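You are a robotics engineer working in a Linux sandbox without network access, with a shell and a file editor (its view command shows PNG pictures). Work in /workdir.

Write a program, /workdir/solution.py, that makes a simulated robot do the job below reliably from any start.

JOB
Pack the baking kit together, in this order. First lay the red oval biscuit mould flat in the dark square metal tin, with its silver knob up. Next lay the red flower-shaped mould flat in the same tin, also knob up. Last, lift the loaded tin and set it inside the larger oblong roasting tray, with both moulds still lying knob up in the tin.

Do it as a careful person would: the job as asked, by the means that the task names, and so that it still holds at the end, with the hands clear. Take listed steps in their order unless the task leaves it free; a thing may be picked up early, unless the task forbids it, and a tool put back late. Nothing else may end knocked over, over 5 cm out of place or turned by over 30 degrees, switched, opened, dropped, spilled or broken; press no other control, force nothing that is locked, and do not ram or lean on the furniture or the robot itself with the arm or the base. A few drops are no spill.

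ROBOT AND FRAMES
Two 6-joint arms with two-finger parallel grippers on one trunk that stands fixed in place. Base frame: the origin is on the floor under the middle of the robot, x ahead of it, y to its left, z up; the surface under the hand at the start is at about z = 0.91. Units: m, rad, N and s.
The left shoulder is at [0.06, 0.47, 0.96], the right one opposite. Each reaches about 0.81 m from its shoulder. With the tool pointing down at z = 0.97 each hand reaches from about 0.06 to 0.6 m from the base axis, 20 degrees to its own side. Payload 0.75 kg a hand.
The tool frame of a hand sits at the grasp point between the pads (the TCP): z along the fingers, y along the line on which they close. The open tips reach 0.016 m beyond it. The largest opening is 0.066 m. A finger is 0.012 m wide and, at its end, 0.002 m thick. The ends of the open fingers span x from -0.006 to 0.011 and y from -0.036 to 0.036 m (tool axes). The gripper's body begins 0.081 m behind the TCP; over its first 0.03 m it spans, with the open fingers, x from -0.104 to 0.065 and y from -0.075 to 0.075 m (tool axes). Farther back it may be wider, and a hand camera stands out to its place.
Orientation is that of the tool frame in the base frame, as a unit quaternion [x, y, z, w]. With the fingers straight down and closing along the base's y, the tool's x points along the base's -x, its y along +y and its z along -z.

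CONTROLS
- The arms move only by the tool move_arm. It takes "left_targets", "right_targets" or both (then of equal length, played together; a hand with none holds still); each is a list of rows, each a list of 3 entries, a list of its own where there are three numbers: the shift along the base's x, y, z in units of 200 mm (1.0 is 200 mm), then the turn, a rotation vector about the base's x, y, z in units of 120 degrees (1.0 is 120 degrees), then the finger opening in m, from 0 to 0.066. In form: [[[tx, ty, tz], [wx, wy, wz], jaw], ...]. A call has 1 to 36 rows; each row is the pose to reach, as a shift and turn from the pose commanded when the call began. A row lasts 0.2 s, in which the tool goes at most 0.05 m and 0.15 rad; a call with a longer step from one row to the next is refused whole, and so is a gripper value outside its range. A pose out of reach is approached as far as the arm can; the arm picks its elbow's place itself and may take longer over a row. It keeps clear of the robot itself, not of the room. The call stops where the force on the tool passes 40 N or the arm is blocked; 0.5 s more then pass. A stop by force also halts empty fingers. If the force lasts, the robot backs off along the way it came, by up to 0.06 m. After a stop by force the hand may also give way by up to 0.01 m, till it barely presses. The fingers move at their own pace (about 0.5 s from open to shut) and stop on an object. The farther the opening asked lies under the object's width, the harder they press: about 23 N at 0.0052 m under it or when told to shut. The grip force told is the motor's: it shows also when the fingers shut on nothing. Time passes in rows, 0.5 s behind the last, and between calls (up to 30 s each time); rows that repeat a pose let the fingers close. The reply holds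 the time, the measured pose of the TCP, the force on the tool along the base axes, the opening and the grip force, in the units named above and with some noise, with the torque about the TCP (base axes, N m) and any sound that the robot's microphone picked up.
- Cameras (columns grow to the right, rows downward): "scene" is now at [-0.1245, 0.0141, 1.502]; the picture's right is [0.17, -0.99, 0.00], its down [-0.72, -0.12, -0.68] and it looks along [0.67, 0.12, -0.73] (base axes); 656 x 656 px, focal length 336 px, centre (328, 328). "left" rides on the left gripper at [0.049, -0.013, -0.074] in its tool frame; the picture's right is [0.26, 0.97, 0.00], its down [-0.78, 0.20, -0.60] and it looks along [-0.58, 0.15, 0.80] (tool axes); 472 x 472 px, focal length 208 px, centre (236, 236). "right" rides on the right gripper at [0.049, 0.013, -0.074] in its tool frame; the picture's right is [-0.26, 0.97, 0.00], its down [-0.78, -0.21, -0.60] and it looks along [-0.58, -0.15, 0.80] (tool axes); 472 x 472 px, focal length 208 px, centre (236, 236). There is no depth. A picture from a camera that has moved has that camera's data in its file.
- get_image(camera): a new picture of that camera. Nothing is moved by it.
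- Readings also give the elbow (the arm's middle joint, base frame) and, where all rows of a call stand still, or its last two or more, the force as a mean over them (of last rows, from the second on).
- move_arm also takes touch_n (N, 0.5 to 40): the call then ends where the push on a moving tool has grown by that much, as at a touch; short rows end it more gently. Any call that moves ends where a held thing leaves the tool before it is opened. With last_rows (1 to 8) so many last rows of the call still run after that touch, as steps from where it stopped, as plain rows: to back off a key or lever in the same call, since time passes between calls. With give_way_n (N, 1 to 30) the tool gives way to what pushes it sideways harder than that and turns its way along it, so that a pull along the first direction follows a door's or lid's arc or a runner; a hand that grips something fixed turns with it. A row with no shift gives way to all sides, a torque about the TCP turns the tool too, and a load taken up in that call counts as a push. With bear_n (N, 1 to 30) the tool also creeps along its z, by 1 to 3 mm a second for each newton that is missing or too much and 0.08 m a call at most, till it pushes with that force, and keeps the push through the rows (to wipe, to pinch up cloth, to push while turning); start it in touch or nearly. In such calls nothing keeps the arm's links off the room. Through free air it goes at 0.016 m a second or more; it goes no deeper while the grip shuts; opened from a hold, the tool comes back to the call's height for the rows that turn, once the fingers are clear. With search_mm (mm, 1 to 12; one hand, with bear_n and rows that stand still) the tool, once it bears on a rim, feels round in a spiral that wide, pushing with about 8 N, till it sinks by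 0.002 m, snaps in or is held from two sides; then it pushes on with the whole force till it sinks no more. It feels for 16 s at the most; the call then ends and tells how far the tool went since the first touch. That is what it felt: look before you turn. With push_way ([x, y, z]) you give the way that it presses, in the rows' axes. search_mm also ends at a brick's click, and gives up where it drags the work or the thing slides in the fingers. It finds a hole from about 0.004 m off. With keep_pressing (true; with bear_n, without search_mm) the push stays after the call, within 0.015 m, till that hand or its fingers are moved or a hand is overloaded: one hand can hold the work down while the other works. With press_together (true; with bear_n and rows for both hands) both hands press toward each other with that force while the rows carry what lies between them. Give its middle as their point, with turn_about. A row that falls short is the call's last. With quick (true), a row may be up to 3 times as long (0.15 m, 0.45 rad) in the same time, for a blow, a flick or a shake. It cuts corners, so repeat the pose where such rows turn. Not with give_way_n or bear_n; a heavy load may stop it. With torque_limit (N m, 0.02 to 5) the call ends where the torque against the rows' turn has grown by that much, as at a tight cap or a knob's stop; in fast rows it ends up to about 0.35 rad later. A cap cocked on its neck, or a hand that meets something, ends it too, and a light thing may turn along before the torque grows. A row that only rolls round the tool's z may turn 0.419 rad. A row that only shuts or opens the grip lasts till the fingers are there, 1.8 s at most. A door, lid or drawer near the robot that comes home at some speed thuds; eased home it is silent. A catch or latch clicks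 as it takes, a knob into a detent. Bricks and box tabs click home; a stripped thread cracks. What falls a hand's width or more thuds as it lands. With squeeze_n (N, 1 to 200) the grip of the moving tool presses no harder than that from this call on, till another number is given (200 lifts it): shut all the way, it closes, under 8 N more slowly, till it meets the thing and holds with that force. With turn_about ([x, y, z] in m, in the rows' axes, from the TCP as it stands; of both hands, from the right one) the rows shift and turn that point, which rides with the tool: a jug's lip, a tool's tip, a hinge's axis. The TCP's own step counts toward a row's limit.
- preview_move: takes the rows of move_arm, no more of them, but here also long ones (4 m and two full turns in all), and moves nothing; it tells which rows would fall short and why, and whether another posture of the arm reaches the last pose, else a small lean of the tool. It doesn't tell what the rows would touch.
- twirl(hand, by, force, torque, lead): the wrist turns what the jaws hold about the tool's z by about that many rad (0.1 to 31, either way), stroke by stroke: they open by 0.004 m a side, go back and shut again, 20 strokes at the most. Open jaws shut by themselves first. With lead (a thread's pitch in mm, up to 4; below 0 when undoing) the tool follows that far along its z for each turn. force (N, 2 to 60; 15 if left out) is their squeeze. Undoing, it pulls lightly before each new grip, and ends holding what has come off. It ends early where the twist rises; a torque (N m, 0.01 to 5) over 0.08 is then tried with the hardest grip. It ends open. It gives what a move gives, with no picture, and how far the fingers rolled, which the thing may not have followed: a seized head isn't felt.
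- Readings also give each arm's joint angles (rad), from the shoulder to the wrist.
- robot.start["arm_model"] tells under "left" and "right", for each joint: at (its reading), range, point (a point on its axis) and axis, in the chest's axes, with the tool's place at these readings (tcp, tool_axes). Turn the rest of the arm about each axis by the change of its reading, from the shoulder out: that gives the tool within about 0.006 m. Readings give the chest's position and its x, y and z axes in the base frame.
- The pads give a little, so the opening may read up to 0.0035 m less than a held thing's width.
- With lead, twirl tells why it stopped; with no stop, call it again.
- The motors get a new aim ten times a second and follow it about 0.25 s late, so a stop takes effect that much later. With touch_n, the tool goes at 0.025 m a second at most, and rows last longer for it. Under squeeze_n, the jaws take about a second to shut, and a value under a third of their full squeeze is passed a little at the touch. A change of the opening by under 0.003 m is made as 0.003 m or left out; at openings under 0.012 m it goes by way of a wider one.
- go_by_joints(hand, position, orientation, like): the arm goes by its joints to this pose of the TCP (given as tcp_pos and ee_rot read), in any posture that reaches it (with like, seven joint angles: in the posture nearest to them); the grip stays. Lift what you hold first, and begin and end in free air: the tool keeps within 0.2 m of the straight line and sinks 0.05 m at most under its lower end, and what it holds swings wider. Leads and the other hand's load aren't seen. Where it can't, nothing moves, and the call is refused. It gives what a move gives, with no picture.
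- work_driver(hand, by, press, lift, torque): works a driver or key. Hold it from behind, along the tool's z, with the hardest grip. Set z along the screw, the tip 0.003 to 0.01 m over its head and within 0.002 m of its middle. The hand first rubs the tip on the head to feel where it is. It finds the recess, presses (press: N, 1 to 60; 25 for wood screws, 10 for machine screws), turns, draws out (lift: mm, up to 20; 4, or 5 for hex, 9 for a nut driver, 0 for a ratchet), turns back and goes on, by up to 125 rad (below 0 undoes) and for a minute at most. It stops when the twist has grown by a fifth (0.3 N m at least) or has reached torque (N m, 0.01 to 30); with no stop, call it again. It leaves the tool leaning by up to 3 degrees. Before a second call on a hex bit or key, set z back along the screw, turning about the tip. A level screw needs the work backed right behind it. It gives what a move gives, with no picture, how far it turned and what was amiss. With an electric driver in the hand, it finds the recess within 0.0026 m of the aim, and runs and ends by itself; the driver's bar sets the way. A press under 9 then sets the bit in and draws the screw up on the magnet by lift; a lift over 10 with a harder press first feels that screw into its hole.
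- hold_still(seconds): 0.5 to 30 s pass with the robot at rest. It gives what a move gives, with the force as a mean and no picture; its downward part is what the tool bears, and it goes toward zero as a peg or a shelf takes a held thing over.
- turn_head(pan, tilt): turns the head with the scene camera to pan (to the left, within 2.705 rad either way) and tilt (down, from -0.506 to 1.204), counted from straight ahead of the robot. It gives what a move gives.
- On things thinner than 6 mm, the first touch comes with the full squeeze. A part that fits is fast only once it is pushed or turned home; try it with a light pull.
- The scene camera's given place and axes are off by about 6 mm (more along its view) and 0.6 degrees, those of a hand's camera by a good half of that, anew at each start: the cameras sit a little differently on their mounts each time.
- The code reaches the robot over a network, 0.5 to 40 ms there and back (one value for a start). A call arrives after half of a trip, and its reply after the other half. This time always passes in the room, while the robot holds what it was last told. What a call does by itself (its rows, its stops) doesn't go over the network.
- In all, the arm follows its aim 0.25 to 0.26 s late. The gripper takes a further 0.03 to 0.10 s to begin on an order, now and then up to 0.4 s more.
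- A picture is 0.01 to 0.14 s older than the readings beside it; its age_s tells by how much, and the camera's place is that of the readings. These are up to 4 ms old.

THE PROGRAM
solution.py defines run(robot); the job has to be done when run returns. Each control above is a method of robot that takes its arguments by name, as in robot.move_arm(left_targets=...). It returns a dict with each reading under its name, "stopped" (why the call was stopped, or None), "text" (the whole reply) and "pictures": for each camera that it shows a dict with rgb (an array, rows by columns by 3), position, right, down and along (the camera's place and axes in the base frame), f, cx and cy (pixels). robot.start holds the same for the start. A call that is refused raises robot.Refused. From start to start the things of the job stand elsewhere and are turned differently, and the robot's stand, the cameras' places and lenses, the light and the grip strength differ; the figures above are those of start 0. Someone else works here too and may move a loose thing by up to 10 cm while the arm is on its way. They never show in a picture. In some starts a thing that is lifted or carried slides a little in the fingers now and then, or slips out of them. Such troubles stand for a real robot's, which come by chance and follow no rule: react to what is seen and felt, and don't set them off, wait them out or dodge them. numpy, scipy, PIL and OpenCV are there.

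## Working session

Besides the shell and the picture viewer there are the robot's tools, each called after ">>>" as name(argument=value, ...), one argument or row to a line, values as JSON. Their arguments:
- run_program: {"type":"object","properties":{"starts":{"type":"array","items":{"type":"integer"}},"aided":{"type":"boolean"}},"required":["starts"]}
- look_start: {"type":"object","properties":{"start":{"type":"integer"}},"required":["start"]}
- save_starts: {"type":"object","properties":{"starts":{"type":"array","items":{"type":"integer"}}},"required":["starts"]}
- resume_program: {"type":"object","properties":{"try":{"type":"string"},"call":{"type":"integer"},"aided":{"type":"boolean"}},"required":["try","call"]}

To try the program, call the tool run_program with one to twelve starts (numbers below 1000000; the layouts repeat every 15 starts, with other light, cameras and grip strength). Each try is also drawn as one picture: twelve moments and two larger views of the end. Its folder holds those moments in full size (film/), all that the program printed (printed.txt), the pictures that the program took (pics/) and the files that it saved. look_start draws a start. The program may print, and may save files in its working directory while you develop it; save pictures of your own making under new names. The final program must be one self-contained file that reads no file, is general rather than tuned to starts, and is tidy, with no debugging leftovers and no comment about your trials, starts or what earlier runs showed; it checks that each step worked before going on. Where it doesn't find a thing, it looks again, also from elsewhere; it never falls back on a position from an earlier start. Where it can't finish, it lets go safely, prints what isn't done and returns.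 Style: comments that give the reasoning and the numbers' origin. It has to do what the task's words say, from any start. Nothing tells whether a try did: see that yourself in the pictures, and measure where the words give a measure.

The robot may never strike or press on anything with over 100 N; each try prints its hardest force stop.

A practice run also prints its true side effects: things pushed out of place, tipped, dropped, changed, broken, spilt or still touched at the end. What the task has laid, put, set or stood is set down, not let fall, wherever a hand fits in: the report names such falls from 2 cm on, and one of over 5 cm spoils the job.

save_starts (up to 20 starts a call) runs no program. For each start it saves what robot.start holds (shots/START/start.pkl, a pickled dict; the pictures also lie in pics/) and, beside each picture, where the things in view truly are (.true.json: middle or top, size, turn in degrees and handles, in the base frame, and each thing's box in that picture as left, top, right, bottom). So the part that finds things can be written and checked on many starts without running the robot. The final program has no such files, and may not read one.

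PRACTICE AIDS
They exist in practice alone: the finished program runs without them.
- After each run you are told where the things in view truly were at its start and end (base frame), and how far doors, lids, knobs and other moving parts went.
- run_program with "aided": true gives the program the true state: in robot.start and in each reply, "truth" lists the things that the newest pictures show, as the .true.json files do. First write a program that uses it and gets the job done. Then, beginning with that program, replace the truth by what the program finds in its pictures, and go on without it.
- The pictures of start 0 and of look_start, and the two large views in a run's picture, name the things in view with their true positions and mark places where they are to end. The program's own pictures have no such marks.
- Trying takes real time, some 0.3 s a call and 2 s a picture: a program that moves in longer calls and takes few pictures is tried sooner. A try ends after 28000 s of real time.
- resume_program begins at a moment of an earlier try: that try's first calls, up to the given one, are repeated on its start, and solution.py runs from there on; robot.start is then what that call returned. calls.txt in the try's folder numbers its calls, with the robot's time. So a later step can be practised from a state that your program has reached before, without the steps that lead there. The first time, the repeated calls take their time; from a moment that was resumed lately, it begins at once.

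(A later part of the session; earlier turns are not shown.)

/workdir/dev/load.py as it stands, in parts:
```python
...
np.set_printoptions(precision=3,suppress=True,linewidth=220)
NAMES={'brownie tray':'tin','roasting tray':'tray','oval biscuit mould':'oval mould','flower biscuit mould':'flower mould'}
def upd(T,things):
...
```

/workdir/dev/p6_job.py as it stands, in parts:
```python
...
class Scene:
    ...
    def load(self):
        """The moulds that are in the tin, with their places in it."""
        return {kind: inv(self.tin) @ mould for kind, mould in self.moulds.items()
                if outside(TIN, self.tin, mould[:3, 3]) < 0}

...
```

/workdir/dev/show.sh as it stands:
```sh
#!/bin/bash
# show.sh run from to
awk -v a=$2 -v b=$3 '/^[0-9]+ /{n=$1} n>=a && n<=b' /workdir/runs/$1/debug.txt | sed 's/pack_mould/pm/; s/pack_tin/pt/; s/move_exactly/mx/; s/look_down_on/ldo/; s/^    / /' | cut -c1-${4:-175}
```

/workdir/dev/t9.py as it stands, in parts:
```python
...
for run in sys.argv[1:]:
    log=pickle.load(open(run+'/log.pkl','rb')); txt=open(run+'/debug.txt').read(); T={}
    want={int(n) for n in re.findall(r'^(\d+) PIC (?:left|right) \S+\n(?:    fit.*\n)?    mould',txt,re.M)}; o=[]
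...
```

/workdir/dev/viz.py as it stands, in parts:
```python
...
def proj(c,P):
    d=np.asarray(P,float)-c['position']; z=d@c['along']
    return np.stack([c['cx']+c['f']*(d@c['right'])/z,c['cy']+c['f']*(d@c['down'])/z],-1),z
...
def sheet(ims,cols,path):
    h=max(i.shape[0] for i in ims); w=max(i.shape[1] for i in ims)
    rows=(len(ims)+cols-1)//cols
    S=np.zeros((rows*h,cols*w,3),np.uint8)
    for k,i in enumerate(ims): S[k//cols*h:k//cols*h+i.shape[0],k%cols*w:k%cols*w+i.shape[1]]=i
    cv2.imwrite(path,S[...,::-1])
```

View /tmp/a.png

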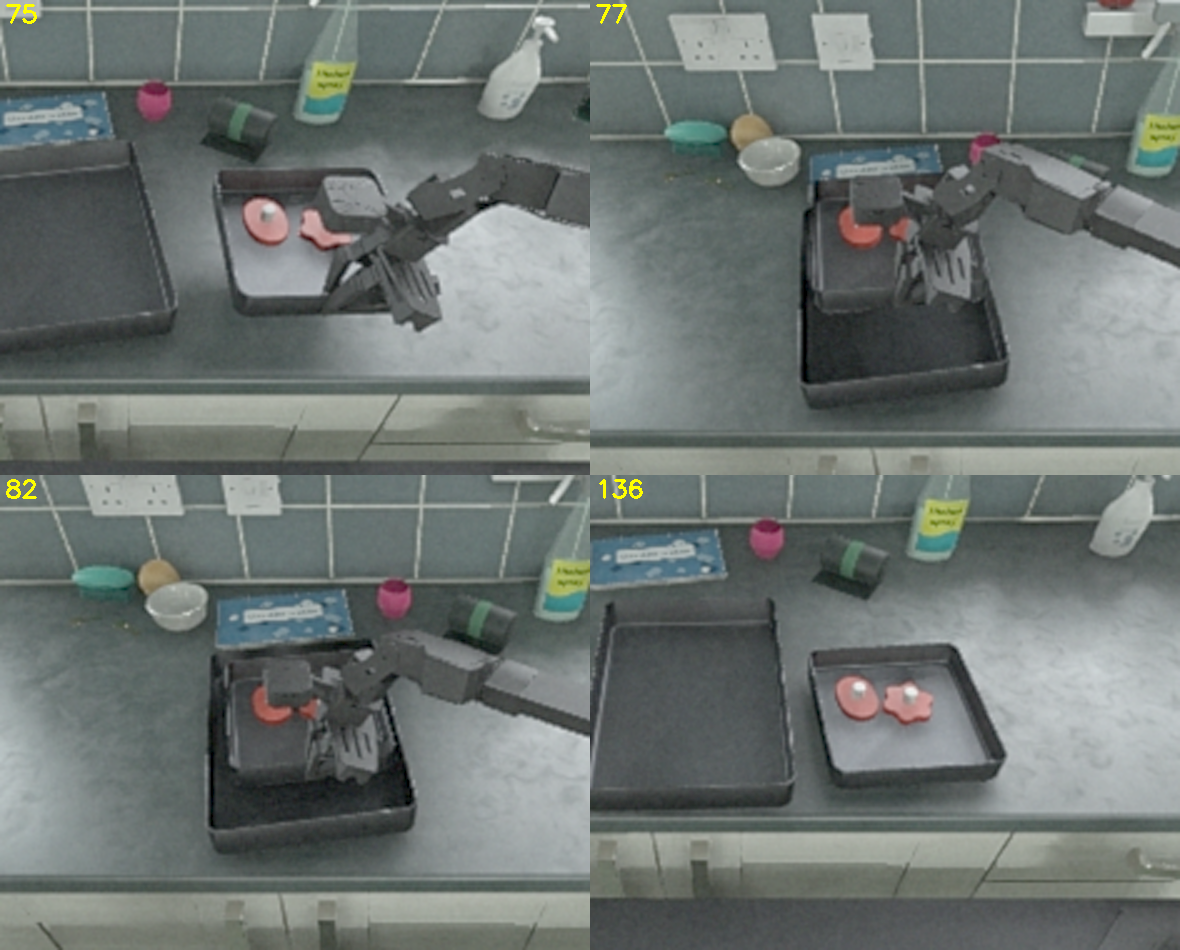

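```bash
cd /workdir; for r in 007_start4 007_start6; do echo == $r; n=$(grep "set_tin" runs/$r/debug.txt | head -1 | cut -d' ' -f1); dev/show.sh $r $n 145 200 | grep -v "fit tray 0.[0-4]" | sed 's/set_tin\///' | grep -v "grip/mx" | head -110; done
```

```text
== 007_start4
62 t93 r grip_tin/ldo/hover 11 by [55 305 -38] [-0.5 1.7 9.9] at [315 -287 1088] gap 65.9 F [-10  -8  -7] 
63 PIC right grip_tin/ldo/look
 fit tin 0.81 [0.99 0.74 0.71 0.89] at [392 -379 920] yaw 12 tilt 3.8 moved [15 -4 10] [-3.8 0.8 2.3] err [10 -9 10] yaw 2.1
64 t95 r grip_tin 5 by [56 14 -86] [-5.0 -23.0 2.9] at [373 -272 1011] gap 30.0 F [1 0 7] 
65 t96 r grip_tin/mx 3 by [-2 -1 -27] [-0.7 0.4 -0.2] at [371 -273 982] gap 30.0 F [2 0 6] 
66 PIC scene grip_tin/follow_pans/overview
 fit tray 0.74 [0.54 0.9  0.75 0.83] at [373 69 909] yaw 178 tilt 0.1 moved [1 0 -1] [0.0 0.1 -0.0] err [-52 -1 -1] yaw 0.4
 fit tray 0.74 [0.54 0.93 0.77 0.83] at [373 69 909] yaw 178 tilt 0.2 moved [0 1 -1] [-0.0 0.2 1.0] err [-52 -1 -1] yaw -0.0
 fit tray 0.55 [ 0.56  0.99 -0.28  0.99] at [427 67 910] yaw 178 tilt 0.5 moved [-6 2 0] [0.1 -0.5 0.6] err [2 -3 0] yaw -0.4
 fit tin 0.96 [ nan 1.   0.97 0.91 0.95] at [376 -375 910] yaw 10 tilt 0.0 moved [0 0 0] [-0.0 -0.0 -0.0] err [-6 -5 0] yaw -0.3
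67 t101 r grip_tin/grip 4 by [0 0 -30] [0.1 0.1 0.2] at [370 -271 951] gap 30.0 F [1 1 7] 
69 t103 r grip_tin/grip/set_jaw 4 by [0 0 0] [0.0 0.0 0.0] at [371 -272 942] gap 3.5 F [ 1  1 10] 
70 t105 r carry_tin/mx 5 by [0 0 72] [0.0 0.0 -0.0] at [369 -274 992] gap 3.5 F [  1   1 -14] 
71 t106 r carry_tin/mx 2 by [2 1 22] [1.5 -2.1 0.8] at [370 -272 1012] gap 3.5 F [  2   2 -11] 
72 PIC scene carry_tin/overview
 fit tray 0.74 [0.54 0.89 0.76 0.84] at [373 69 909] yaw 178 tilt 0.1 moved [1 0 -1] [0.0 0.1 0.0] err [-52 -1 -1] yaw 0.4
 fit tray 0.75 [0.54 0.92 0.77 0.84] at [373 69 909] yaw 178 tilt 0.2 moved [0 1 -1] [-0.0 0.2 1.0] err [-52 -1 -1] yaw 0.0
 fit tray 0.56 [ 0.54  0.99 -0.21  1.  ] at [427 67 910] yaw 178 tilt 0.5 moved [-6 2 0] [0.1 -0.5 0.6] err [2 -3 0] yaw -0.4
 fit tin 0.94 [ nan  nan 0.93  nan 0.99] at [376 -375 980] yaw 10 tilt 0.9 moved [1 -1 -1] [0.7 -1.0 -0.1] err [-6 -5 2] yaw -1.3
73 t114 r carry_tin/mx 22 by [-71 344 2] [-1.0 0.1 78.7] at [303 69 1022] gap 3.5 F [-12 -26 -12] 
74 t116 r carry_tin/mx 2 by [-4 3 -7] [-1.2 -2.0 0.2] at [299 74 1019] gap 3.5 F [3 4 5] 
75 t116 r carry_tin/mx 2 by [0 -2 -5] [-0.5 -0.2 -0.6] at [299 72 1014] gap 3.5 F [2 6 5] 
76 PIC scene carry_tin/overview
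 fit tray 0.54 [0.58 0.62  nan 0.22] at [373 68 910] yaw 179 tilt 0.0 moved [1 0 0] [-0.0 0.0 0.2] err [-52 -2 0] yaw 0.6
 fit tray 0.53 [0.56 0.68  nan 0.19] at [374 66 909] yaw 178 tilt 0.1 moved [-3 2 -1] [-0.1 -0.0 0.5] err [-51 -4 -1] yaw -0.5
 fit tray 0.58 [0.52 1.    nan  nan] at [427 63 909] yaw 177 tilt 0.1 moved [-3 2 -1] [-0.0 -0.1 0.0] err [2 -7 -1] yaw -1.0
 fit tin 0.48 [ nan 0.47  nan  nan  nan] at [389 69 982] yaw 88 tilt 0.2 moved [2 0 1] [0.2 -0.0 -0.2] err [-8 -2 -5] yaw -1.7
77 t120 r carry_tin/mx 4 by [-2 -1 -52] [-0.2 0.0 0.1] at [298 70 961] gap 3.5 F [3 6 4] 
78 PIC scene carry_tin/overview
 fit tray 0.57 [0.63 0.45  nan 0.32] at [373 69 911] yaw 179 tilt 0.0 moved [1 1 1] [-0.0 0.0 0.2] err [-52 -1 1] yaw 0.6
 fit tray 0.96 [0.97  nan 0.93 1.  ] at [426 65 913] yaw 178 tilt 0.3 moved [-3 4 3] [-0.0 -0.3 0.5] err [1 -5 3] yaw -0.5
 fit tray 0.93 [0.87  nan 0.93 0.97] at [415 64 922] yaw 177 tilt 0.1 moved [14 1 12] [0.1 0.0 0.0] err [-10 -6 12] yaw -1.0
 fit tray 0.51 [0.29 0.69 0.04  nan] at [334 32 910] yaw 90 tilt 0.1 moved [0 0 0] [0.1 -0.0 -0.3] err [-91 -38 0] yaw 1.7
 fit tray 0.75 [0.18  nan 0.92 1.  ] at [443 44 911] yaw -171 tilt 0.1 moved [0 1 1] [0.1 -0.0 -0.2] err [18 -26 1] yaw 10.8
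 fit tin 0.80 [ nan  nan  nan 0.82  nan] at [390 67 932] yaw 88 tilt 2.0 moved [2 0 4] [0.4 -2.0 -0.0] err [-6 0 -2] yaw -1.7
79 t125 r carry_tin/mx 4 by [1 0 54] [-0.3 2.0 -0.0] at [295 70 1011] gap 3.5 F [-12 -26 -12] 
80 t126 r carry_tin/mx 2 by [4 0 3] [0.7 0.3 0.0] at [299 71 1015] gap 3.5 F [-2 -1  0] 
81 PIC scene carry_tin/overview
 fit tray 0.51 [0.43 1.    nan  nan] at [427 65 909] yaw 178 tilt 0.0 moved [-2 -1 -1] [0.0 -0.0 -0.0] err [2 -5 -1] yaw -0.5
 fit tray 0.53 [0.55 0.69  nan 0.19] at [374 66 910] yaw 177 tilt 0.1 moved [-3 2 0] [-0.1 -0.0 0.5] err [-51 -4 0] yaw -0.5
 fit tin 0.67 [ nan 0.66  nan  nan  nan] at [392 69 982] yaw 88 tilt 1.4 moved [2 0 0] [1.3 0.2 -0.2] err [-5 -2 -3] yaw -2.9
82 t130 r carry_tin/mx 3 by [36 -2 0] [-1.4 -0.3 -0.6] at [334 70 1014] gap 3.5 F [-17 -30 -14] 
83 PIC scene carry_tin/overview
 fit tray 0.59 [0.56 0.82  nan 0.51] at [374 68 910] yaw 178 tilt 0.1 moved [-3 4 0] [-0.1 -0.0 0.6] err [-51 -2 0] yaw -0.4
 fit tin 0.73 [ nan 0.72  nan  nan  nan] at [428 66 981] yaw 87 tilt 0.3 moved [0 0 0] [0.1 0.1 -0.0] err [-3 -3 -3] yaw -2.5
84 t133 r carry_tin/mx 4 by [1 -1 -52] [-0.2 -0.2 0.0] at [336 70 955] gap 3.5 F [ 8 16  2] 
85 t134 r carry_tin/mx 2 by [-1 -1 6] [0.5 -0.5 0.0] at [336 69 953] gap 3.5 F [12 23  1] 
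86 t135 r carry_tin/mx 2 by [-1 0 8] [0.6 -0.3 -0.1] at [335 68 953] gap 3.5 F [ -3  -6 -12] 
87 t136 r carry_tin/mx 2 by [0 2 9] [1.0 -0.6 -0.0] at [335 69 956] gap 3.5 F [ 9 16 -6] 
88 t137 r carry_tin/mx 2 by [-1 0 5] [0.5 0.1 -0.1] at [335 71 963] gap 3.5 F [11 23 -4] 
89 PIC scene carry_tin/overview
 fit tray 0.66 [0.51 1.   0.94 0.99] at [427 65 909] yaw 177 tilt 0.1 moved [-2 0 -1] [0.0 -0.1 -0.1] err [2 -5 -1] yaw -0.5
 fit tray 0.68 [0.52 1.   0.98 0.99] at [425 65 911] yaw 177 tilt 0.2 moved [0 -1 1] [0.0 -0.2 0.1] err [0 -5 1] yaw -0.9
 fit tray 0.60 [0.6  0.72  nan 0.51] at [374 71 909] yaw 180 tilt 0.1 moved [-4 -1 -1] [0.1 -0.1 -0.3] err [-51 1 -1] yaw 1.7
 fit tin 0.82 [ nan 0.81  nan  nan  nan] at [429 67 930] yaw 87 tilt 0.7 moved [0 0 0] [0.1 0.1 0.0] err [-4 -1 -4] yaw -2.6
90 t141 r carry_tin/mx 4 by [0 0 52] [-0.7 -0.0 -0.0] at [335 69 1032] gap 3.5 F [-12 -22 -14] 
91 t142 r carry_tin/mx 2 by [0 2 -17] [-1.6 0.7 -0.1] at [336 71 1026] gap 3.5 F [-11 -23 -10] 
92 t143 r carry_tin/mx 2 by [-1 0 -12] [-0.5 0.6 0.1] at [336 71 1016] gap 3.5 F [4 7 5] 
93 PIC scene carry_tin/overview
 fit tray 0.62 [0.61 0.73  nan 0.54] at [374 71 910] yaw 180 tilt 0.0 moved [0 0 0] [0.0 -0.0 -0.0] err [-51 1 0] yaw 1.7
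 fit tray 0.62 [0.57 0.85  nan 0.54] at [374 68 910] yaw 178 tilt 0.1 moved [-3 0 0] [-0.1 -0.0 0.8] err [-51 -2 0] yaw -0.2
 fit tray 0.53 [0.34 1.    nan 0.99] at [425 65 910] yaw 177 tilt 0.1 moved [0 0 0] [-0.0 -0.1 0.2] err [0 -5 0] yaw -0.8
 fit tray 0.74 [0.67 0.99  nan  nan] at [462 57 909] yaw 175 tilt 0.1 moved [-2 -2 -1] [-0.1 -0.0 1.0] err [37 -13 -1] yaw -3.0
 fit tin 0.62 [ nan 0.59  nan  nan  nan] at [431 68 985] yaw 87 tilt 1.0 moved [1 0 1] [0.8 -0.2 -0.1] err [-2 -2 -3] yaw -2.8
94 t147 r carry_tin/mx 3 by [-42 -1 -2] [-1.0 0.3 2.6] at [293 72 987] gap 3.5 F [16 35  4] 
95 t148 r carry_tin/mx 2 by [0 -2 27] [2.4 -1.1 -0.3] at [293 71 1010] gap 3.5 F [  1   0 -12] 
96 PIC scene carry_tin/overview
 fit tray 0.54 [0.61 0.5   nan 0.17] at [374 70 910] yaw 180 tilt 0.0 moved [0 -1 0] [0.0 -0.0 -0.0] err [-51 0 0] yaw 1.7
 fit tray 0.63 [0.6 nan nan nan] at [427 64 909] yaw 177 tilt 0.1 moved [-2 3 -1] [-0.0 -0.0 0.0] err [2 -6 -1] yaw -1.0
 fit tray 0.53 [0.56 0.68  nan 0.18] at [375 67 908] yaw 178 tilt 0.1 moved [-2 3 -2] [-0.1 -0.0 0.7] err [-50 -3 -2] yaw -0.3
 fit tin -0.10 [  nan -0.15   nan   nan   nan] at [392 71 979] yaw 89 tilt 0.3 moved [3 -1 1] [0.4 -0.2 -0.4] err [2 -3 -2] yaw -3.8
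97 t152 r carry_tin/mx 4 by [0 -1 -49] [0.6 -0.2 0.1] at [292 68 966] gap 3.5 F [13 30 -1] 
98 PIC scene carry_tin/overview
 fit tray 0.56 [0.65  nan  nan 0.12] at [374 71 910] yaw 180 tilt 0.0 moved [0 1 0] [-0.0 -0.0 -0.0] err [-51 1 0] yaw 1.7
 fit tray 0.51 [0.25 0.68 0.04  nan] at [335 19 908] yaw 90 tilt 0.1 moved [-3 -1 -2] [0.1 -0.1 -0.3] err [-90 -51 -2] yaw 1.7
 fit tin 1.00 [nan  1. nan nan nan] at [386 69 933] yaw 90 tilt 0.4 moved [-1 0 -1] [-0.3 0.2 0.1] err [-4 0 -3] yaw -2.2
99 t156 r set_down/mx 2 by [0 0 -10] [-0.4 0.1 -0.0] at [292 68 962] gap 3.5 F [ 4 10 -6] 
100 t157 r set_down/mx 2 by [0 0 -7] [-0.7 0.1 -0.1] at [292 67 962] gap 3.5 F [ 5 13  0] 
101 t158 r set_down/mx 2 by [0 0 -7] [-0.7 0.1 -0.1] at [293 67 962] gap 3.5 F [ -5 -16  -7] 
102 t159 r set_down/mx 2 by [-1 1 -7] [-0.5 0.6 0.2] at [292 68 961] gap 3.5 F [ -8 -21  -6] 
103 t160 r set_down/mx 2 by [0 0 -5] [-0.5 0.3 0.0] at [292 68 958] gap 3.5 F [-2 -5  1] 
104 t161 r set_down 4 by [1 0 -23] [-0.1 0.1 0.0] at [293 70 941] gap 3.5 F [ 6 13 12] 
105 t162 r set_down/set_jaw 4 by [0 0 0] [0.0 0.0 0.0] at [295 69 940] gap 19.1 F [2 2 5] 
106 t164 r set_down/rise/mx 6 by [0 0 84] [0.0 0.0 0.0] at [294 70 1020] gap 19.5 F [-11 -25 -10] 
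107 t165 r survey/park/rise/mx 2 by [0 0 5] [0.0 0.0 0.0] at [294 70 1026] gap 19.5 F [-11 -26 -10] 
108 t170 r survey/park 23 by [-34 -660 94] [-7.3 21.4 -92.5] at [258 -588 1127] gap 19.5 F [ -8   7 -11] 
110 PIC scene survey/overview
 fit tray 0.55 [-0.09  0.9   0.61  0.8 ] at [487 64 911] yaw -2 tilt 1.3 moved [-11 0 1] [-0.1 -1.2 -1.7] err [69 -5 1] yaw 0.3
 fit tray 0.62 [0.51 0.74 0.64 0.64] at [313 70 910] yaw 178 tilt 0.5 moved [4 -2 0] [-0.4 -0.3 1.0] err [-105 1 0] yaw 0.0
 fit tray 0.52 [0.89 0.56 0.19 0.54] at [601 70 912] yaw 3 tilt 0.8 moved [2 2 2] [0.7 -0.4 -0.2] err [183 1 2] yaw 4.8
 fit tin 0.60 [0.6  0.85 0.6  0.31] at [427 65 910] yaw -0 tilt 1.4 moved [-7 -3 0] [-0.2 -1.4 -0.0] err [41 -3 -4] yaw -0.0
 fit tin 0.78 [0.77 0.68 0.89 0.73] at [363 67 902] yaw -1 tilt 0.4 moved [9 3 -8] [0.1 0.3 -1.1] err [-23 -1 -12] yaw -1.1
 fit tin 0.51 [0.25 0.34 0.6  0.89] at [692 50 905] yaw 88 tilt 0.4 moved [3 2 -5] [-0.3 0.3 0.7] err [306 -18 -9] yaw -2.3
 fit tin 0.45 [0.94 0.35 0.18 0.43] at [691 102 906] yaw 1 tilt 0.6 moved [2 1 -4] [0.6 0.3 -1.5] err [305 34 -8] yaw 1.5
 fit tin 0.38 [0.76 0.31 0.25 0.21] at [505 74 915] yaw 7 tilt 1.0 moved [-5 -1 5] [0.2 -1.0 0.9] err [119 6 1] yaw 6.9
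 mould o2.45 f1.26 up 1 at [443 27 913] tilt 0.1 flow err [9 -3 -5]
 mould o0.91 f2.05 up 1 at [368 100 912] tilt 0.5 oval err [9 -2 -6]
111 t176 l survey/inspect_load/ldo/hover/measure_mount 2 by [0 0 0] [0.5 0.3 0.0] at [261 591 1120] gap 65.9 F [-2  1 -3] 
112 PIC left survey/inspect_load/ldo/hover/measure_mount
113 t178 l survey/inspect_load/ldo/hover/measure_mount 6 by [0 0 0] [-0.0 0.1 28.8] at [260 590 1121] gap 65.9 F [-5 -1 -8] 
114 PIC left survey/inspect_load/ldo/hover/measure_mount
115 t182 l survey/inspect_load/ldo/hover 17 by [28 -490 -31] [-0.5 -0.6 -78.6] at [287 102 1089] gap 65.9 F [-8 14 -9] 
116 PIC left survey/inspect_load/ldo/look
 fit tray 0.53 [0.04 0.61 0.52 0.82] at [322 74 907] yaw 176 tilt 0.8 moved [9 5 -3] [0.5 -0.7 -2.2] err [-96 5 -3] yaw -2.2
117 t184 l survey/inspect_load/hover 4 by [108 -14 -6] [-6.2 -6.0 -2.4] at [393 86 1083] gap 65.9 F [-15  17  -9] 
118 PIC left survey/inspect_load/look
 mould o0.37 f2.01 up 1 at [353 98 919] tilt 1.2 oval err [-6 -4 1]
 mould o1.85 f0.40 up 1 at [430 25 915] tilt 2.2 flow err [-4 -5 -3]
 fit tin 0.96 [1.   0.99 0.89  nan] at [381 64 915] yaw 90 tilt 1.6 moved [-10 3 -2] [0.1 -0.6 -0.9] err [-5 -4 1] yaw 0.5
 fit tin 0.76 [0.77 1.   0.18 0.84] at [357 64 913] yaw 1 tilt 0.4 moved [1 -2 3] [0.2 0.3 1.7] err [-29 -4 -1] yaw 0.6
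== 007_start6
59 t93 r grip_tin/ldo/hover 8 by [15 228 -39] [-0.6 1.8 2.3] at [275 -364 1089] gap 66.0 F [-9 -5 -6] 
60 PIC right grip_tin/ldo/look
 fit tin 0.99 [0.99 0.99 1.   1.  ] at [328 -275 908] yaw -2 tilt 3.3 moved [17 -16 -2] [-2.6 -2.0 -3.7] err [17 -9 -2] yaw -3.6
61 t94 r grip_tin 4 by [45 0 -92] [4.2 -7.7 -3.9] at [321 -360 1003] gap 30.0 F [-1  2  7] 
62 t96 r grip_tin/mx 3 by [0 -4 -23] [0.0 0.6 -0.5] at [321 -364 980] gap 30.0 F [-1  1  7] 
63 PIC scene grip_tin/follow_pans/overview
 fit tray 0.56 [-0.19  0.99  0.82  0.54] at [409 216 909] yaw 11 tilt 0.1 moved [0 -1 -1] [0.0 -0.1 -0.0] err [4 9 -1] yaw -1.3
 fit tray 0.58 [-0.19  0.99  0.84  0.61] at [413 218 905] yaw 11 tilt 0.4 moved [-3 0 -5] [0.1 -0.3 -0.9] err [8 11 -5] yaw -0.9
 fit tin 0.98 [0.99 0.93 0.97 0.99 0.99] at [311 -259 911] yaw 2 tilt 0.0 moved [0 0 1] [0.0 -0.0 -0.1] err [0 7 1] yaw 0.0
64 t100 r grip_tin/grip 4 by [-1 0 -32] [0.1 0.1 0.1] at [321 -363 946] gap 30.0 F [-1  1  7] 
66 t102 r grip_tin/grip/set_jaw 4 by [0 0 0] [0.0 0.0 0.0] at [321 -365 938] gap 3.1 F [ 1 -1 10] 
67 t104 r carry_tin/mx 5 by [0 0 72] [0.0 0.0 0.0] at [319 -365 995] gap 2.7 F [  3   3 -12] 
68 t105 r carry_tin/mx 2 by [2 0 14] [1.0 -2.5 0.1] at [321 -365 1009] gap 2.6 F [  3   2 -12] 
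69 PIC scene carry_tin/overview
 fit tray 0.59 [-0.12  0.99  0.83  0.59] at [409 216 909] yaw 11 tilt 0.1 moved [0 -1 -1] [0.0 -0.1 -0.1] err [4 9 -1] yaw -1.3
 fit tray 0.59 [-0.12  0.99  0.85  0.57] at [411 217 907] yaw 11 tilt 0.3 moved [-1 0 -3] [0.1 -0.3 -0.9] err [6 10 -3] yaw -0.9
 fit tin 0.94 [0.98 0.97 0.85 0.91 0.97] at [313 -259 987] yaw 1 tilt 2.6 moved [1 0 6] [2.7 -1.0 -1.0] err [0 7 1] yaw -0.2
70 t112 r carry_tin/mx 17 by [70 252 1] [-2.7 -0.6 59.2] at [395 -116 1014] gap 2.6 F [-14 -15 -11] 
71 t113 r carry_tin/mx 2 by [-3 3 -5] [-1.6 -0.1 0.4] at [391 -113 1010] gap 2.6 F [-13 -16 -10] 
72 PIC scene carry_tin/overview
 fit tray 0.54 [-0.18  0.99  0.79  0.45] at [409 216 909] yaw 11 tilt 0.1 moved [0 -1 -1] [0.0 -0.1 0.1] err [4 9 -1] yaw -1.2
 fit tray 0.52 [-0.17  0.99  0.79  0.33] at [410 216 909] yaw 11 tilt 0.3 moved [-2 -1 -1] [0.2 -0.3 -0.7] err [5 9 -1] yaw -0.7
 fit tin 0.89 [0.99 0.67 0.99 0.43 0.97] at [302 -68 989] yaw 61 tilt 2.0 moved [3 -8 6] [1.4 0.8 0.5] err [1 6 0] yaw -0.2
73 t117 l hand_over/grip_tin/ldo/hover/measure_mount 2 by [0 0 0] [0.3 0.3 0.1] at [259 591 1122] gap 66.0 F [0 0 0] 
74 PIC left hand_over/grip_tin/ldo/hover/measure_mount
75 t119 l hand_over/grip_tin/ldo/hover/measure_mount 6 by [0 0 0] [0.3 0.4 28.8] at [259 590 1123] gap 66.0 F [-6 -4 -8] 
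76 PIC left hand_over/grip_tin/ldo/hover/measure_mount
77 t122 l hand_over/grip_tin/ldo/hover 15 by [-16 -272 17] [3.4 -4.7 -74.0] at [241 321 1139] gap 66.0 F [-6  8 -8] 
78 t126 l hand_over/grip_tin/ldo/hover 15 by [-15 -275 18] [-4.0 -5.0 -74.5] at [230 44 1155] gap 66.0 F [ -8  21 -17] 
79 PIC left hand_over/grip_tin/ldo/look
 fit tin 0.89 [0.97 0.93 0.64 0.99] at [295 -61 986] yaw 62 tilt 4.6 moved [-10 7 0] [0.8 2.7 1.4] err [-6 12 -3] yaw 1.2
80 t128 l hand_over/grip_tin 4 by [-17 -62 -74] [5.8 4.8 1.3] at [212 -18 1080] gap 30.0 F [ -9  26 -15] 
81 t128 l hand_over/grip_tin/mx 2 by [1 -3 -17] [-0.4 0.1 0.5] at [213 -22 1058] gap 30.0 F [  6 -16  10] 
82 t129 l hand_over/grip_tin/mx 2 by [1 2 5] [-0.7 -0.3 0.1] at [214 -23 1053] gap 30.0 F [  8 -28  11] 
83 t130 l hand_over/grip_tin/mx 2 by [0 3 10] [-0.7 -0.4 0.0] at [214 -22 1056] gap 30.0 F [  3 -11  -3] 
84 t131 l hand_over/grip_tin/mx 2 by [0 2 7] [-0.6 -0.5 0.0] at [214 -19 1066] gap 30.0 F [ 10 -31  12] 
85 t133 l hand_over/grip_tin/grip 4 by [-1 0 -35] [0.1 0.1 -0.1] at [213 -16 1032] gap 30.0 F [ 10 -28   8] 
91 t139 l hand_over/grip_tin/grip/set_jaw 4 by [0 0 0] [0.0 0.0 0.0] at [213 -19 1024] gap 3.3 F [-2  9  0] 
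92 t140 l hand_over 2 by [0 0 15] [0.0 0.0 0.0] at [214 -18 1033] gap 3.7 F [ -7  26 -15] 
93 t141 r hand_over/set_jaw 4 by [0 0 0] [0.0 0.0 0.0] at [389 -109 1009] gap 29.6 F [2 4 3] 
94 t142 r hand_over/rise/mx 4 by [0 0 60] [0.0 0.0 0.0] at [388 -109 1074] gap 29.6 F [-16 -14 -10] 
95 t146 r hand_over/park 17 by [-128 -481 46] [-4.9 5.7 -57.9] at [260 -588 1123] gap 29.6 F [ -8   6 -11] 
96 t147 l hand_over/carry_tin/mx 2 by [0 0 5] [0.0 -0.0 0.0] at [212 -19 1040] gap 3.5 F [ -9  26 -14] 
97 PIC scene hand_over/carry_tin/overview
 fit tray 0.78 [ nan  nan 0.78  nan] at [409 217 910] yaw 11 tilt 0.0 moved [0 0 0] [0.0 -0.0 -0.0] err [4 10 0] yaw -1.3
 fit tin 1.00 [nan  1.  1. nan nan] at [298 -67 999] yaw 60 tilt 3.5 moved [-5 1 -2] [0.8 0.1 -0.5] err [1 4 -1] yaw -0.9
98 t149 l carry_tin/mx 2 by [-1 2 -22] [-3.2 -1.6 0.0] at [212 -20 997] gap 2.6 F [ 10 -28   3] 
99 t150 l carry_tin/mx 2 by [-1 3 21] [-2.4 -1.0 -0.0] at [210 -18 1018] gap 2.6 F [  8 -24   2] 
100 PIC scene carry_tin/overview
 fit tray 0.73 [ nan  nan 0.74  nan] at [409 217 909] yaw 11 tilt 0.0 moved [-1 0 -1] [0.0 -0.0 -0.0] err [4 10 -1] yaw -1.3
 fit tray 0.56 [ nan 0.75 0.12  nan] at [340 287 908] yaw 90 tilt 0.1 moved [-2 -1 -2] [0.1 -0.0 -0.3] err [-65 80 -2] yaw -12.3
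 fit tray 0.54 [ nan  nan 0.68 0.08] at [379 248 908] yaw -0 tilt 0.1 moved [-3 0 -2] [0.0 -0.0 -0.3] err [-26 41 -2] yaw -12.3
 fit tray 0.64 [  nan   nan  0.84 -0.08] at [380 317 909] yaw -2 tilt 0.1 moved [-2 1 -1] [-0.1 -0.0 0.8] err [-25 110 -1] yaw -14.2
 fit tray 0.68 [ nan 0.72  nan  nan] at [339 260 908] yaw 90 tilt 0.1 moved [-3 0 -2] [0.1 -0.0 -0.4] err [-66 53 -2] yaw -12.4
 fit tin 0.93 [ nan 0.97 0.86 0.96  nan] at [299 -70 989] yaw 60 tilt 3.2 moved [3 -2 7] [-1.6 -2.7 0.2] err [4 1 -2] yaw -0.9
101 t159 l carry_tin/mx 27 by [124 223 0] [-2.1 3.2 119.5] at [334 204 1032] gap 2.6 F [ 13 -14   0] 
102 t160 l carry_tin/mx 2 by [-1 2 -14] [-4.6 1.0 -0.1] at [332 207 1019] gap 2.6 F [ 12 -14   2] 
103 PIC scene carry_tin/overview
 fit tray 0.55 [nan 0.5 0.7 nan] at [362 252 909] yaw 101 tilt 0.1 moved [-1 -3 -1] [0.1 -0.0 -0.5] err [-43 45 -1] yaw -0.5
 fit tray 0.55 [ nan  nan 0.76 0.43] at [409 217 908] yaw 9 tilt 0.1 moved [-2 -3 -2] [-0.0 -0.1 0.4] err [4 10 -2] yaw -2.6
 fit tin 0.76 [0.32 0.84  nan 1.   0.96] at [336 308 986] yaw -179 tilt 1.4 moved [-1 5 2] [0.4 -1.2 1.0] err [5 7 5] yaw 1.2
104 t164 l carry_tin/mx 4 by [40 -40 -1] [-1.0 0.9 10.2] at [369 171 1025] gap 2.6 F [-12  13 -10] 
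105 t165 l carry_tin/mx 2 by [4 -4 -7] [1.0 1.5 0.7] at [372 167 1018] gap 2.6 F [-13  12 -11] 
106 PIC scene carry_tin/overview
 fit tray 0.80 [ nan  nan 0.87 0.62] at [445 229 909] yaw 12 tilt 0.1 moved [-1 -3 -1] [0.1 -0.0 -0.3] err [40 22 -1] yaw -0.3
 fit tray 0.69 [ nan 0.72 0.7   nan] at [398 260 909] yaw 102 tilt 0.1 moved [-1 -3 -1] [0.1 0.0 -0.4] err [-7 53 -1] yaw -0.4
 fit tin 0.64 [ 0.03 -0.2    nan  1.    0.97] at [358 264 983] yaw -168 tilt 0.9 moved [1 -1 1] [0.3 -0.8 0.3] err [7 6 6] yaw 0.8
107 t169 l carry_tin/mx 4 by [-1 2 -54] [-0.1 0.9 -0.3] at [373 168 972] gap 4.0 F [ 2 -4  9] 
108 t170 l carry_tin/mx 2 by [-1 1 -8] [0.2 0.7 0.3] at [372 168 965] gap 4.6 F [ 2 -5  9] 
109 PIC scene carry_tin/overview
 fit tray 0.80 [0.83 0.9   nan  nan] at [411 208 908] yaw -171 tilt 0.0 moved [-1 -1 -2] [-0.0 -0.0 0.5] err [6 1 -2] yaw -2.5
 fit tray 0.61 [0.17 0.87 0.08  nan] at [340 329 910] yaw 90 tilt 0.1 moved [-2 1 0] [0.1 -0.1 -0.5] err [-65 122 0] yaw -12.5
 fit tray 0.75 [0.99  nan  nan 0.24] at [381 372 909] yaw 180 tilt 0.1 moved [-1 0 -1] [0.1 -0.1 -0.4] err [-24 165 -1] yaw -12.4
 fit tin 0.56 [-0.44  0.48   nan  1.    0.99] at [363 274 948] yaw -170 tilt 9.1 moved [4 8 18] [8.9 -0.4 -0.9] err [12 15 0] yaw 0.0
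110 t174 l carry_tin/mx 4 by [0 4 54] [-9.1 0.8 -0.0] at [373 173 997] gap 3.4 F [ 0 -1 -8] 
111 t175 l carry_tin/mx 2 by [0 -1 22] [-2.1 -2.2 -0.7] at [373 174 1016] gap 2.6 F [  0   0 -10] 
112 PIC scene carry_tin/overview
 fit tray 0.77 [0.86 0.55  nan  nan] at [444 230 909] yaw -168 tilt 0.1 moved [-1 -2 -1] [0.1 -0.0 -0.3] err [40 22 -1] yaw -0.3
 fit tray 0.61 [ nan 0.67 0.55  nan] at [397 261 909] yaw 102 tilt 0.1 moved [-1 -2 -1] [0.1 -0.0 -0.3] err [-7 53 -1] yaw -0.3
 fit tin 0.68 [-0.36 -0.07   nan  1.    0.96] at [363 270 968] yaw -169 tilt 5.6 moved [-2 -7 -11] [-5.5 0.4 0.4] err [11 7 1] yaw 0.9
113 t178 l carry_tin/mx 2 by [-1 -3 3] [5.5 -1.0 -0.0] at [371 170 1035] gap 2.6 F [-12  14 -10] 
114 t179 l carry_tin/mx 2 by [2 0 -16] [2.2 1.6 0.4] at [372 170 1018] gap 2.6 F [-14  12 -10] 
115 PIC scene carry_tin/overview
 fit tray 0.83 [0.91 0.66  nan  nan] at [443 230 910] yaw -168 tilt 0.0 moved [0 0 0] [0.0 0.0 -0.1] err [39 22 0] yaw -0.4
 fit tin 0.75 [-0.35  0.92   nan  1.    0.97] at [360 266 978] yaw -169 tilt 1.4 moved [0 -3 -4] [-1.7 -0.0 0.0] err [8 5 5] yaw 0.9
116 t185 l carry_tin/mx 20 by [-17 46 0] [0.9 -1.2 -89.2] at [358 212 1008] gap 2.6 F [ 16 -11  -1] 
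117 t186 l carry_tin/mx 2 by [-3 4 11] [-0.4 -2.9 -0.0] at [355 217 1018] gap 2.6 F [ 17 -12   1] 
118 PIC scene carry_tin/overview
 fit tray -0.11 [-0.43  0.14   nan  0.88] at [444 226 910] yaw -168 tilt 0.0 moved [1 -3 0] [0.0 -0.0 0.2] err [21 18 0] yaw 2.9
 fit tray 0.81 [0.74 0.96  nan  nan] at [465 221 909] yaw -171 tilt 0.1 moved [-2 -4 -1] [0.0 -0.0 -0.2] err [42 13 -1] yaw -0.2
 fit tray 0.70 [0.49 0.93  nan 0.91] at [425 215 910] yaw -171 tilt 0.1 moved [-3 0 0] [0.0 -0.1 -0.2] err [2 7 0] yaw -0.2
 fit tray 0.53 [0.97  nan 0.08 0.58] at [421 255 908] yaw -81 tilt 0.1 moved [0 -4 -2] [0.1 -0.0 -0.1] err [-2 47 -2] yaw -0.1
 fit tin 0.34 [ nan 0.4  0.11  nan  nan] at [451 242 980] yaw 102 tilt 1.0 moved [-8 9 -2] [0.5 0.3 0.7] err [-1 6 1] yaw 1.1
119 t190 l carry_tin/mx 2 by [29 -13 0] [-0.9 -0.5 -3.3] at [380 207 1030] gap 2.6 F [-14  10 -11] 
120 t191 l carry_tin/mx 2 by [4 -3 -11] [1.2 1.7 -0.4] at [383 204 1018] gap 2.6 F [-15  10 -11] 
121 PIC scene carry_tin/overview
 fit tray 0.81 [0.72 1.    nan 1.  ] at [465 220 910] yaw -171 tilt 0.0 moved [0 0 0] [0.0 0.0 -0.2] err [42 12 0] yaw -0.4
 fit tin 0.62 [ nan 0.47 0.85  nan  nan] at [477 225 980] yaw 99 tilt 0.6 moved [-2 3 -1] [0.5 0.1 -0.0] err [-4 8 2] yaw 1.7
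122 t193 l carry_tin/mx 4 by [3 -2 -52] [-0.5 -0.3 0.1] at [388 201 974] gap 3.1 F [ 1 -2  7] 
123 t194 l carry_tin/mx 2 by [-1 1 -8] [0.4 1.0 0.1] at [388 202 967] gap 3.6 F [ 1 -2  6] 
124 PIC scene carry_tin/overview
 fit tray 0.79 [0.72 1.    nan 1.  ] at [464 221 911] yaw -171 tilt 0.0 moved [0 0 1] [0.0 0.0 -0.1] err [41 13 1] yaw -0.3
 fit tin 0.24 [  nan  0.58 -0.11   nan   nan] at [477 223 928] yaw 99 tilt 0.8 moved [-4 2 -3] [0.1 1.3 0.2] err [-8 9 -16] yaw 0.7
125 t195 l set_down/mx 2 by [0 0 -7] [0.3 0.5 -0.0] at [388 202 960] gap 4.1 F [ 0 -2  6] 
126 t196 l set_down 4 by [0 0 -20] [-0.0 -0.1 0.1] at [390 201 952] gap 4.7 F [ 3 -4 27] 
127 t198 l set_down/set_jaw 4 by [0 0 0] [0.0 0.0 0.0] at [388 202 938] gap 19.7 F [ 2 -2  7] 
128 t200 l set_down/rise/mx 6 by [0 0 87] [0.0 0.0 0.0] at [389 201 1005] gap 19.7 F [ 1 -1 -9] 
129 t201 l set_down/rise/mx 2 by [-1 1 20] [-1.6 -2.1 -0.2] at [387 202 1026] gap 19.7 F [ 4 -4 -5] 
130 t204 l survey/park 16 by [-128 388 94] [5.2 3.5 80.6] at [259 590 1138] gap 19.7 F [ -6  -5 -12] 
132 PIC scene survey/overview
```

```bash
cd /workdir; cat > dev/zt.py <<'EOF'
import sys,pickle,cv2,numpy as np
sys.path.insert(0,'dev'); from viz import *
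# zt.py run:n run:n ...  zoom round the tray
ims=[]
for a in sys.argv[1:]:
    r,n=a.split(':'); n=int(n); log=pickle.load(open('runs/'+r+'/log.pkl','rb'))
    (c,p),=log[n][2]['pictures'].items(); im=cv2.imdecode(p['rgb'],1)
    if c=='scene':
        for k in range(n,-1,-1):
            t=[t for t in log[k][2].get('truth') or [] if t['name']=='roasting tray']
            if t: break
        u=proj(p,(t[0].get('centre') or t[0]['top']) if t else [.38,.1,.93])[0].astype(int)
        im=cv2.resize(im[u[1]-68:u[1]+68,u[0]-84:u[0]+84],None,fx=3.5,fy=3.5,interpolation=cv2.INTER_CUBIC)
    im=(255*(im/255.)**.6).astype(np.uint8); cv2.putText(im,a,(5,22),0,.7,(255,255,0),2); ims.append(im)
sheet(ims,2 if len(ims)<=4 else 3,'/tmp/a.png')
EOF
grep -n "PIC scene survey" runs/007_start4/debug.txt runs/007_start6/debug.txt; python dev/zt.py 007_start4:61 007_start4:110 007_start6:58 007_start6:106; cat dev/viz.py dev/load.py; nproc; python -c "import torch" ; python -c "import sklearn"; python -c "import numba"
```

```text
runs/007_start4/debug.txt:3:4 PIC scene survey/overview
runs/007_start4/debug.txt:64:35 PIC scene survey/overview
runs/007_start4/debug.txt:120:61 PIC scene survey/overview
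runs/007_start4/debug.txt:251:110 PIC scene survey/overview
runs/007_start6/debug.txt:3:4 PIC scene survey/overview
runs/007_start6/debug.txt:61:32 PIC scene survey/overview
runs/007_start6/debug.txt:117:58 PIC scene survey/overview
runs/007_start6/debug.txt:275:132 PIC scene survey/overview
runs/007_start6/debug.txt:319:146 PIC scene survey/overview
runs/007_start6/debug.txt:399:179 PIC scene survey/overview
import numpy as np, cv2, pickle
def proj(c,P):
    d=np.asarray(P,float)-c['position']; z=d@c['along']
    return np.stack([c['cx']+c['f']*(d@c['right'])/z,c['cy']+c['f']*(d@c['down'])/z],-1),z
def rect(t,z,inset=0):
    a,b=t['size'][0]/2-inset,t['size'][1]/2-inset; y=np.radians(t['yaw'])
    cs=np.array([[a,b],[-a,b],[-a,-b],[a,-b],[a,b]])
    P=np.concatenate([np.linspace(cs[i],cs[i+1],30) for i in range(4)])
    P=P@np.array([[np.cos(y),np.sin(y)],[-np.sin(y),np.cos(y)]])+t['centre'][:2]
    return np.c_[P,np.full(len(P),z)]
def dots(im,c,P,col,s=1,r=1):
    uv,z=proj(c,P)
    for (u,v),zz in zip(uv,z):
        if zz>.01 and abs(u)<2000 and abs(v)<2000: cv2.circle(im,(int(u*s),int(v*s)),r,col,-1)
def sheet(ims,cols,path):
    h=max(i.shape[0] for i in ims); w=max(i.shape[1] for i in ims)
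    rows=(len(ims)+cols-1)//cols
    S=np.zeros((rows*h,cols*w,3),np.uint8)
    for k,i in enumerate(ims): S[k//cols*h:k//cols*h+i.shape[0],k%cols*w:k%cols*w+i.shape[1]]=i
    cv2.imwrite(path,S[...,::-1])
import sys,glob,pickle,json,time; sys.path.insert(0,'/workdir/dev')
from viz import sheet
np.set_printoptions(precision=3,suppress=True,linewidth=220)
NAMES={'brownie tray':'tin','roasting tray':'tray','oval biscuit mould':'oval mould','flower biscuit mould':'flower mould'}
def upd(T,things):
    for t in things or []:
        if t['name'] in NAMES:
            p=t.get('centre') or t.get('top')
            T[NAMES[t['name']]]=flat(p,np.radians(t['yaw']),p[2]-(t['size'][2]/2 if 'centre' in t else .004))
def shots(pattern):
    for f in sorted(glob.glob(pattern)):
        T={};last=None
        for tag,rep in pickle.load(open(f,'rb')):
            upd(T,rep.get('truth'))
            if 'left_tcp_pos' in rep: last=rep
            for c,p in rep['pictures'].items(): yield f.split('/')[1],tag,c,p,last,dict(T)
def toolpose(rep,h): return pose(rep[h+'_tcp_pos'],Rotation.from_quat(rep[h+'_ee_rot']).as_matrix())
def draw(im,view,P,col,s=1):
    for u,v in view.project(P):
        if 0<=u<im.shape[1]/s and 0<=v<im.shape[0]/s: cv2.circle(im,(int(u*s),int(v*s)),1,col,-1)
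2Traceback (most recent call last):
  File "<string>", line 1, in <module>
    import torch
ModuleNotFoundError: No module named 'torch'
Traceback (most recent call last):
  File "<string>", line 1, in <module>
    import sklearn
ModuleNotFoundError: No module named 'sklearn'
Traceback (most recent call last):
  File "<string>", line 1, in <module>
    import numba
ModuleNotFoundError: No module named 'numba'
```

View /tmp/a.png

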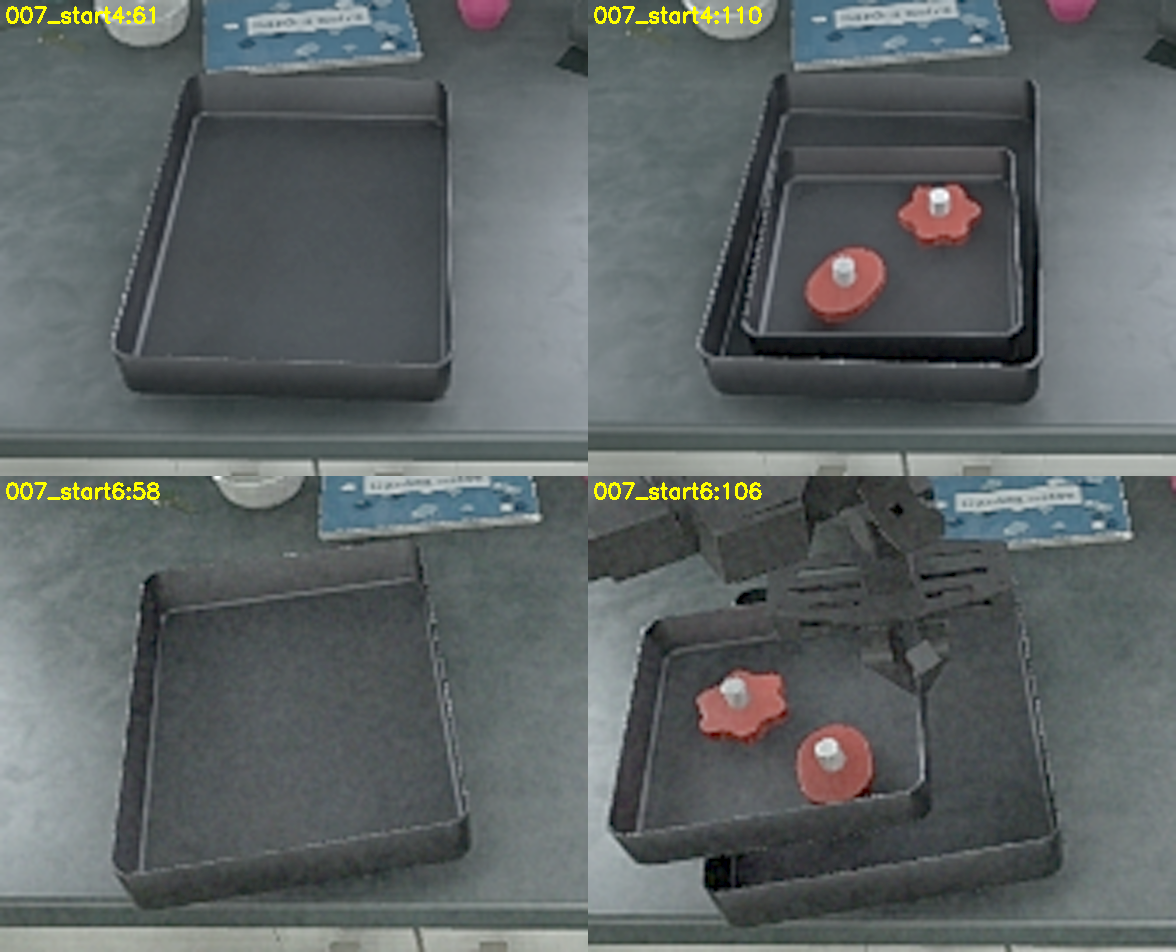

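>>> save_starts(
  starts=[20,21,22,23,24,25,26,27,28,29,30,31,32,33,34,35,36,37,38,39],
)

```text
shots/20: start.pkl, pics/000_scene.true.json, pics/000_right.true.json, pics/000_left.true.json
shots/21: start.pkl, pics/000_scene.true.json, pics/000_right.true.json, pics/000_left.true.json
shots/22: start.pkl, pics/000_scene.true.json, pics/000_right.true.json, pics/000_left.true.json
shots/23: start.pkl, pics/000_scene.true.json, pics/000_right.true.json, pics/000_left.true.json
shots/24: start.pkl, pics/000_scene.true.json, pics/000_right.true.json, pics/000_left.true.json
shots/25: start.pkl, pics/000_scene.true.json, pics/000_right.true.json, pics/000_left.true.json
shots/26: start.pkl, pics/000_scene.true.json, pics/000_right.true.json, pics/000_left.true.json
shots/27: start.pkl, pics/000_scene.true.json, pics/000_right.true.json, pics/000_left.true.json
shots/28: start.pkl, pics/000_scene.true.json, pics/000_right.true.json, pics/000_left.true.json
shots/29: start.pkl, pics/000_scene.true.json, pics/000_right.true.json, pics/000_left.true.json
shots/30: start.pkl, pics/000_scene.true.json, pics/000_right.true.json, pics/000_left.true.json
shots/31: start.pkl, pics/000_scene.true.json, pics/000_right.true.json, pics/000_left.true.json
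shots/32: start.pkl, pics/000_scene.true.json, pics/000_right.true.json, pics/000_left.true.json
shots/33: start.pkl, pics/000_scene.true.json, pics/000_right.true.json, pics/000_left.true.json
shots/34: start.pkl, pics/000_scene.true.json, pics/000_right.true.json, pics/000_left.true.json
shots/35: start.pkl, pics/000_scene.true.json, pics/000_right.true.json, pics/000_left.true.json
shots/36: start.pkl, pics/000_scene.true.json, pics/000_right.true.json, pics/000_left.true.json
shots/37: start.pkl, pics/000_scene.true.json, pics/000_right.true.json, pics/000_left.true.json
shots/38: start.pkl, pics/000_scene.true.json, pics/000_right.true.json, pics/000_left.true.json
shots/39: start.pkl, pics/000_scene.true.json, pics/000_right.true.json, pics/000_left.true.json
```

>>> save_starts(
  starts=[40,41,42,43,44,45,46,47,48,49,50,51,52,53,54,55,56,57,58,59],
)

```text
shots/40: start.pkl, pics/000_scene.true.json, pics/000_right.true.json, pics/000_left.true.json
shots/41: start.pkl, pics/000_scene.true.json, pics/000_right.true.json, pics/000_left.true.json
shots/42: start.pkl, pics/000_scene.true.json, pics/000_right.true.json, pics/000_left.true.json
shots/43: start.pkl, pics/000_scene.true.json, pics/000_right.true.json, pics/000_left.true.json
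shots/44: start.pkl, pics/000_scene.true.json, pics/000_right.true.json, pics/000_left.true.json
shots/45: start.pkl, pics/000_scene.true.json, pics/000_right.true.json, pics/000_left.true.json
shots/46: start.pkl, pics/000_scene.true.json, pics/000_right.true.json, pics/000_left.true.json
shots/47: start.pkl, pics/000_scene.true.json, pics/000_right.true.json, pics/000_left.true.json
shots/48: start.pkl, pics/000_scene.true.json, pics/000_right.true.json, pics/000_left.true.json
shots/49: start.pkl, pics/000_scene.true.json, pics/000_right.true.json, pics/000_left.true.json
shots/50: start.pkl, pics/000_scene.true.json, pics/000_right.true.json, pics/000_left.true.json
shots/51: start.pkl, pics/000_scene.true.json, pics/000_right.true.json, pics/000_left.true.json
shots/52: start.pkl, pics/000_scene.true.json, pics/000_right.true.json, pics/000_left.true.json
shots/53: start.pkl, pics/000_scene.true.json, pics/000_right.true.json, pics/000_left.true.json
shots/54: start.pkl, pics/000_scene.true.json, pics/000_right.true.json, pics/000_left.true.json
shots/55: start.pkl, pics/000_scene.true.json, pics/000_right.true.json, pics/000_left.true.json
shots/56: start.pkl, pics/000_scene.true.json, pics/000_right.true.json, pics/000_left.true.json
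shots/57: start.pkl, pics/000_scene.true.json, pics/000_right.true.json, pics/000_left.true.json
shots/58: start.pkl, pics/000_scene.true.json, pics/000_right.true.json, pics/000_left.true.json
shots/59: start.pkl, pics/000_scene.true.json, pics/000_right.true.json, pics/000_left.true.json
```

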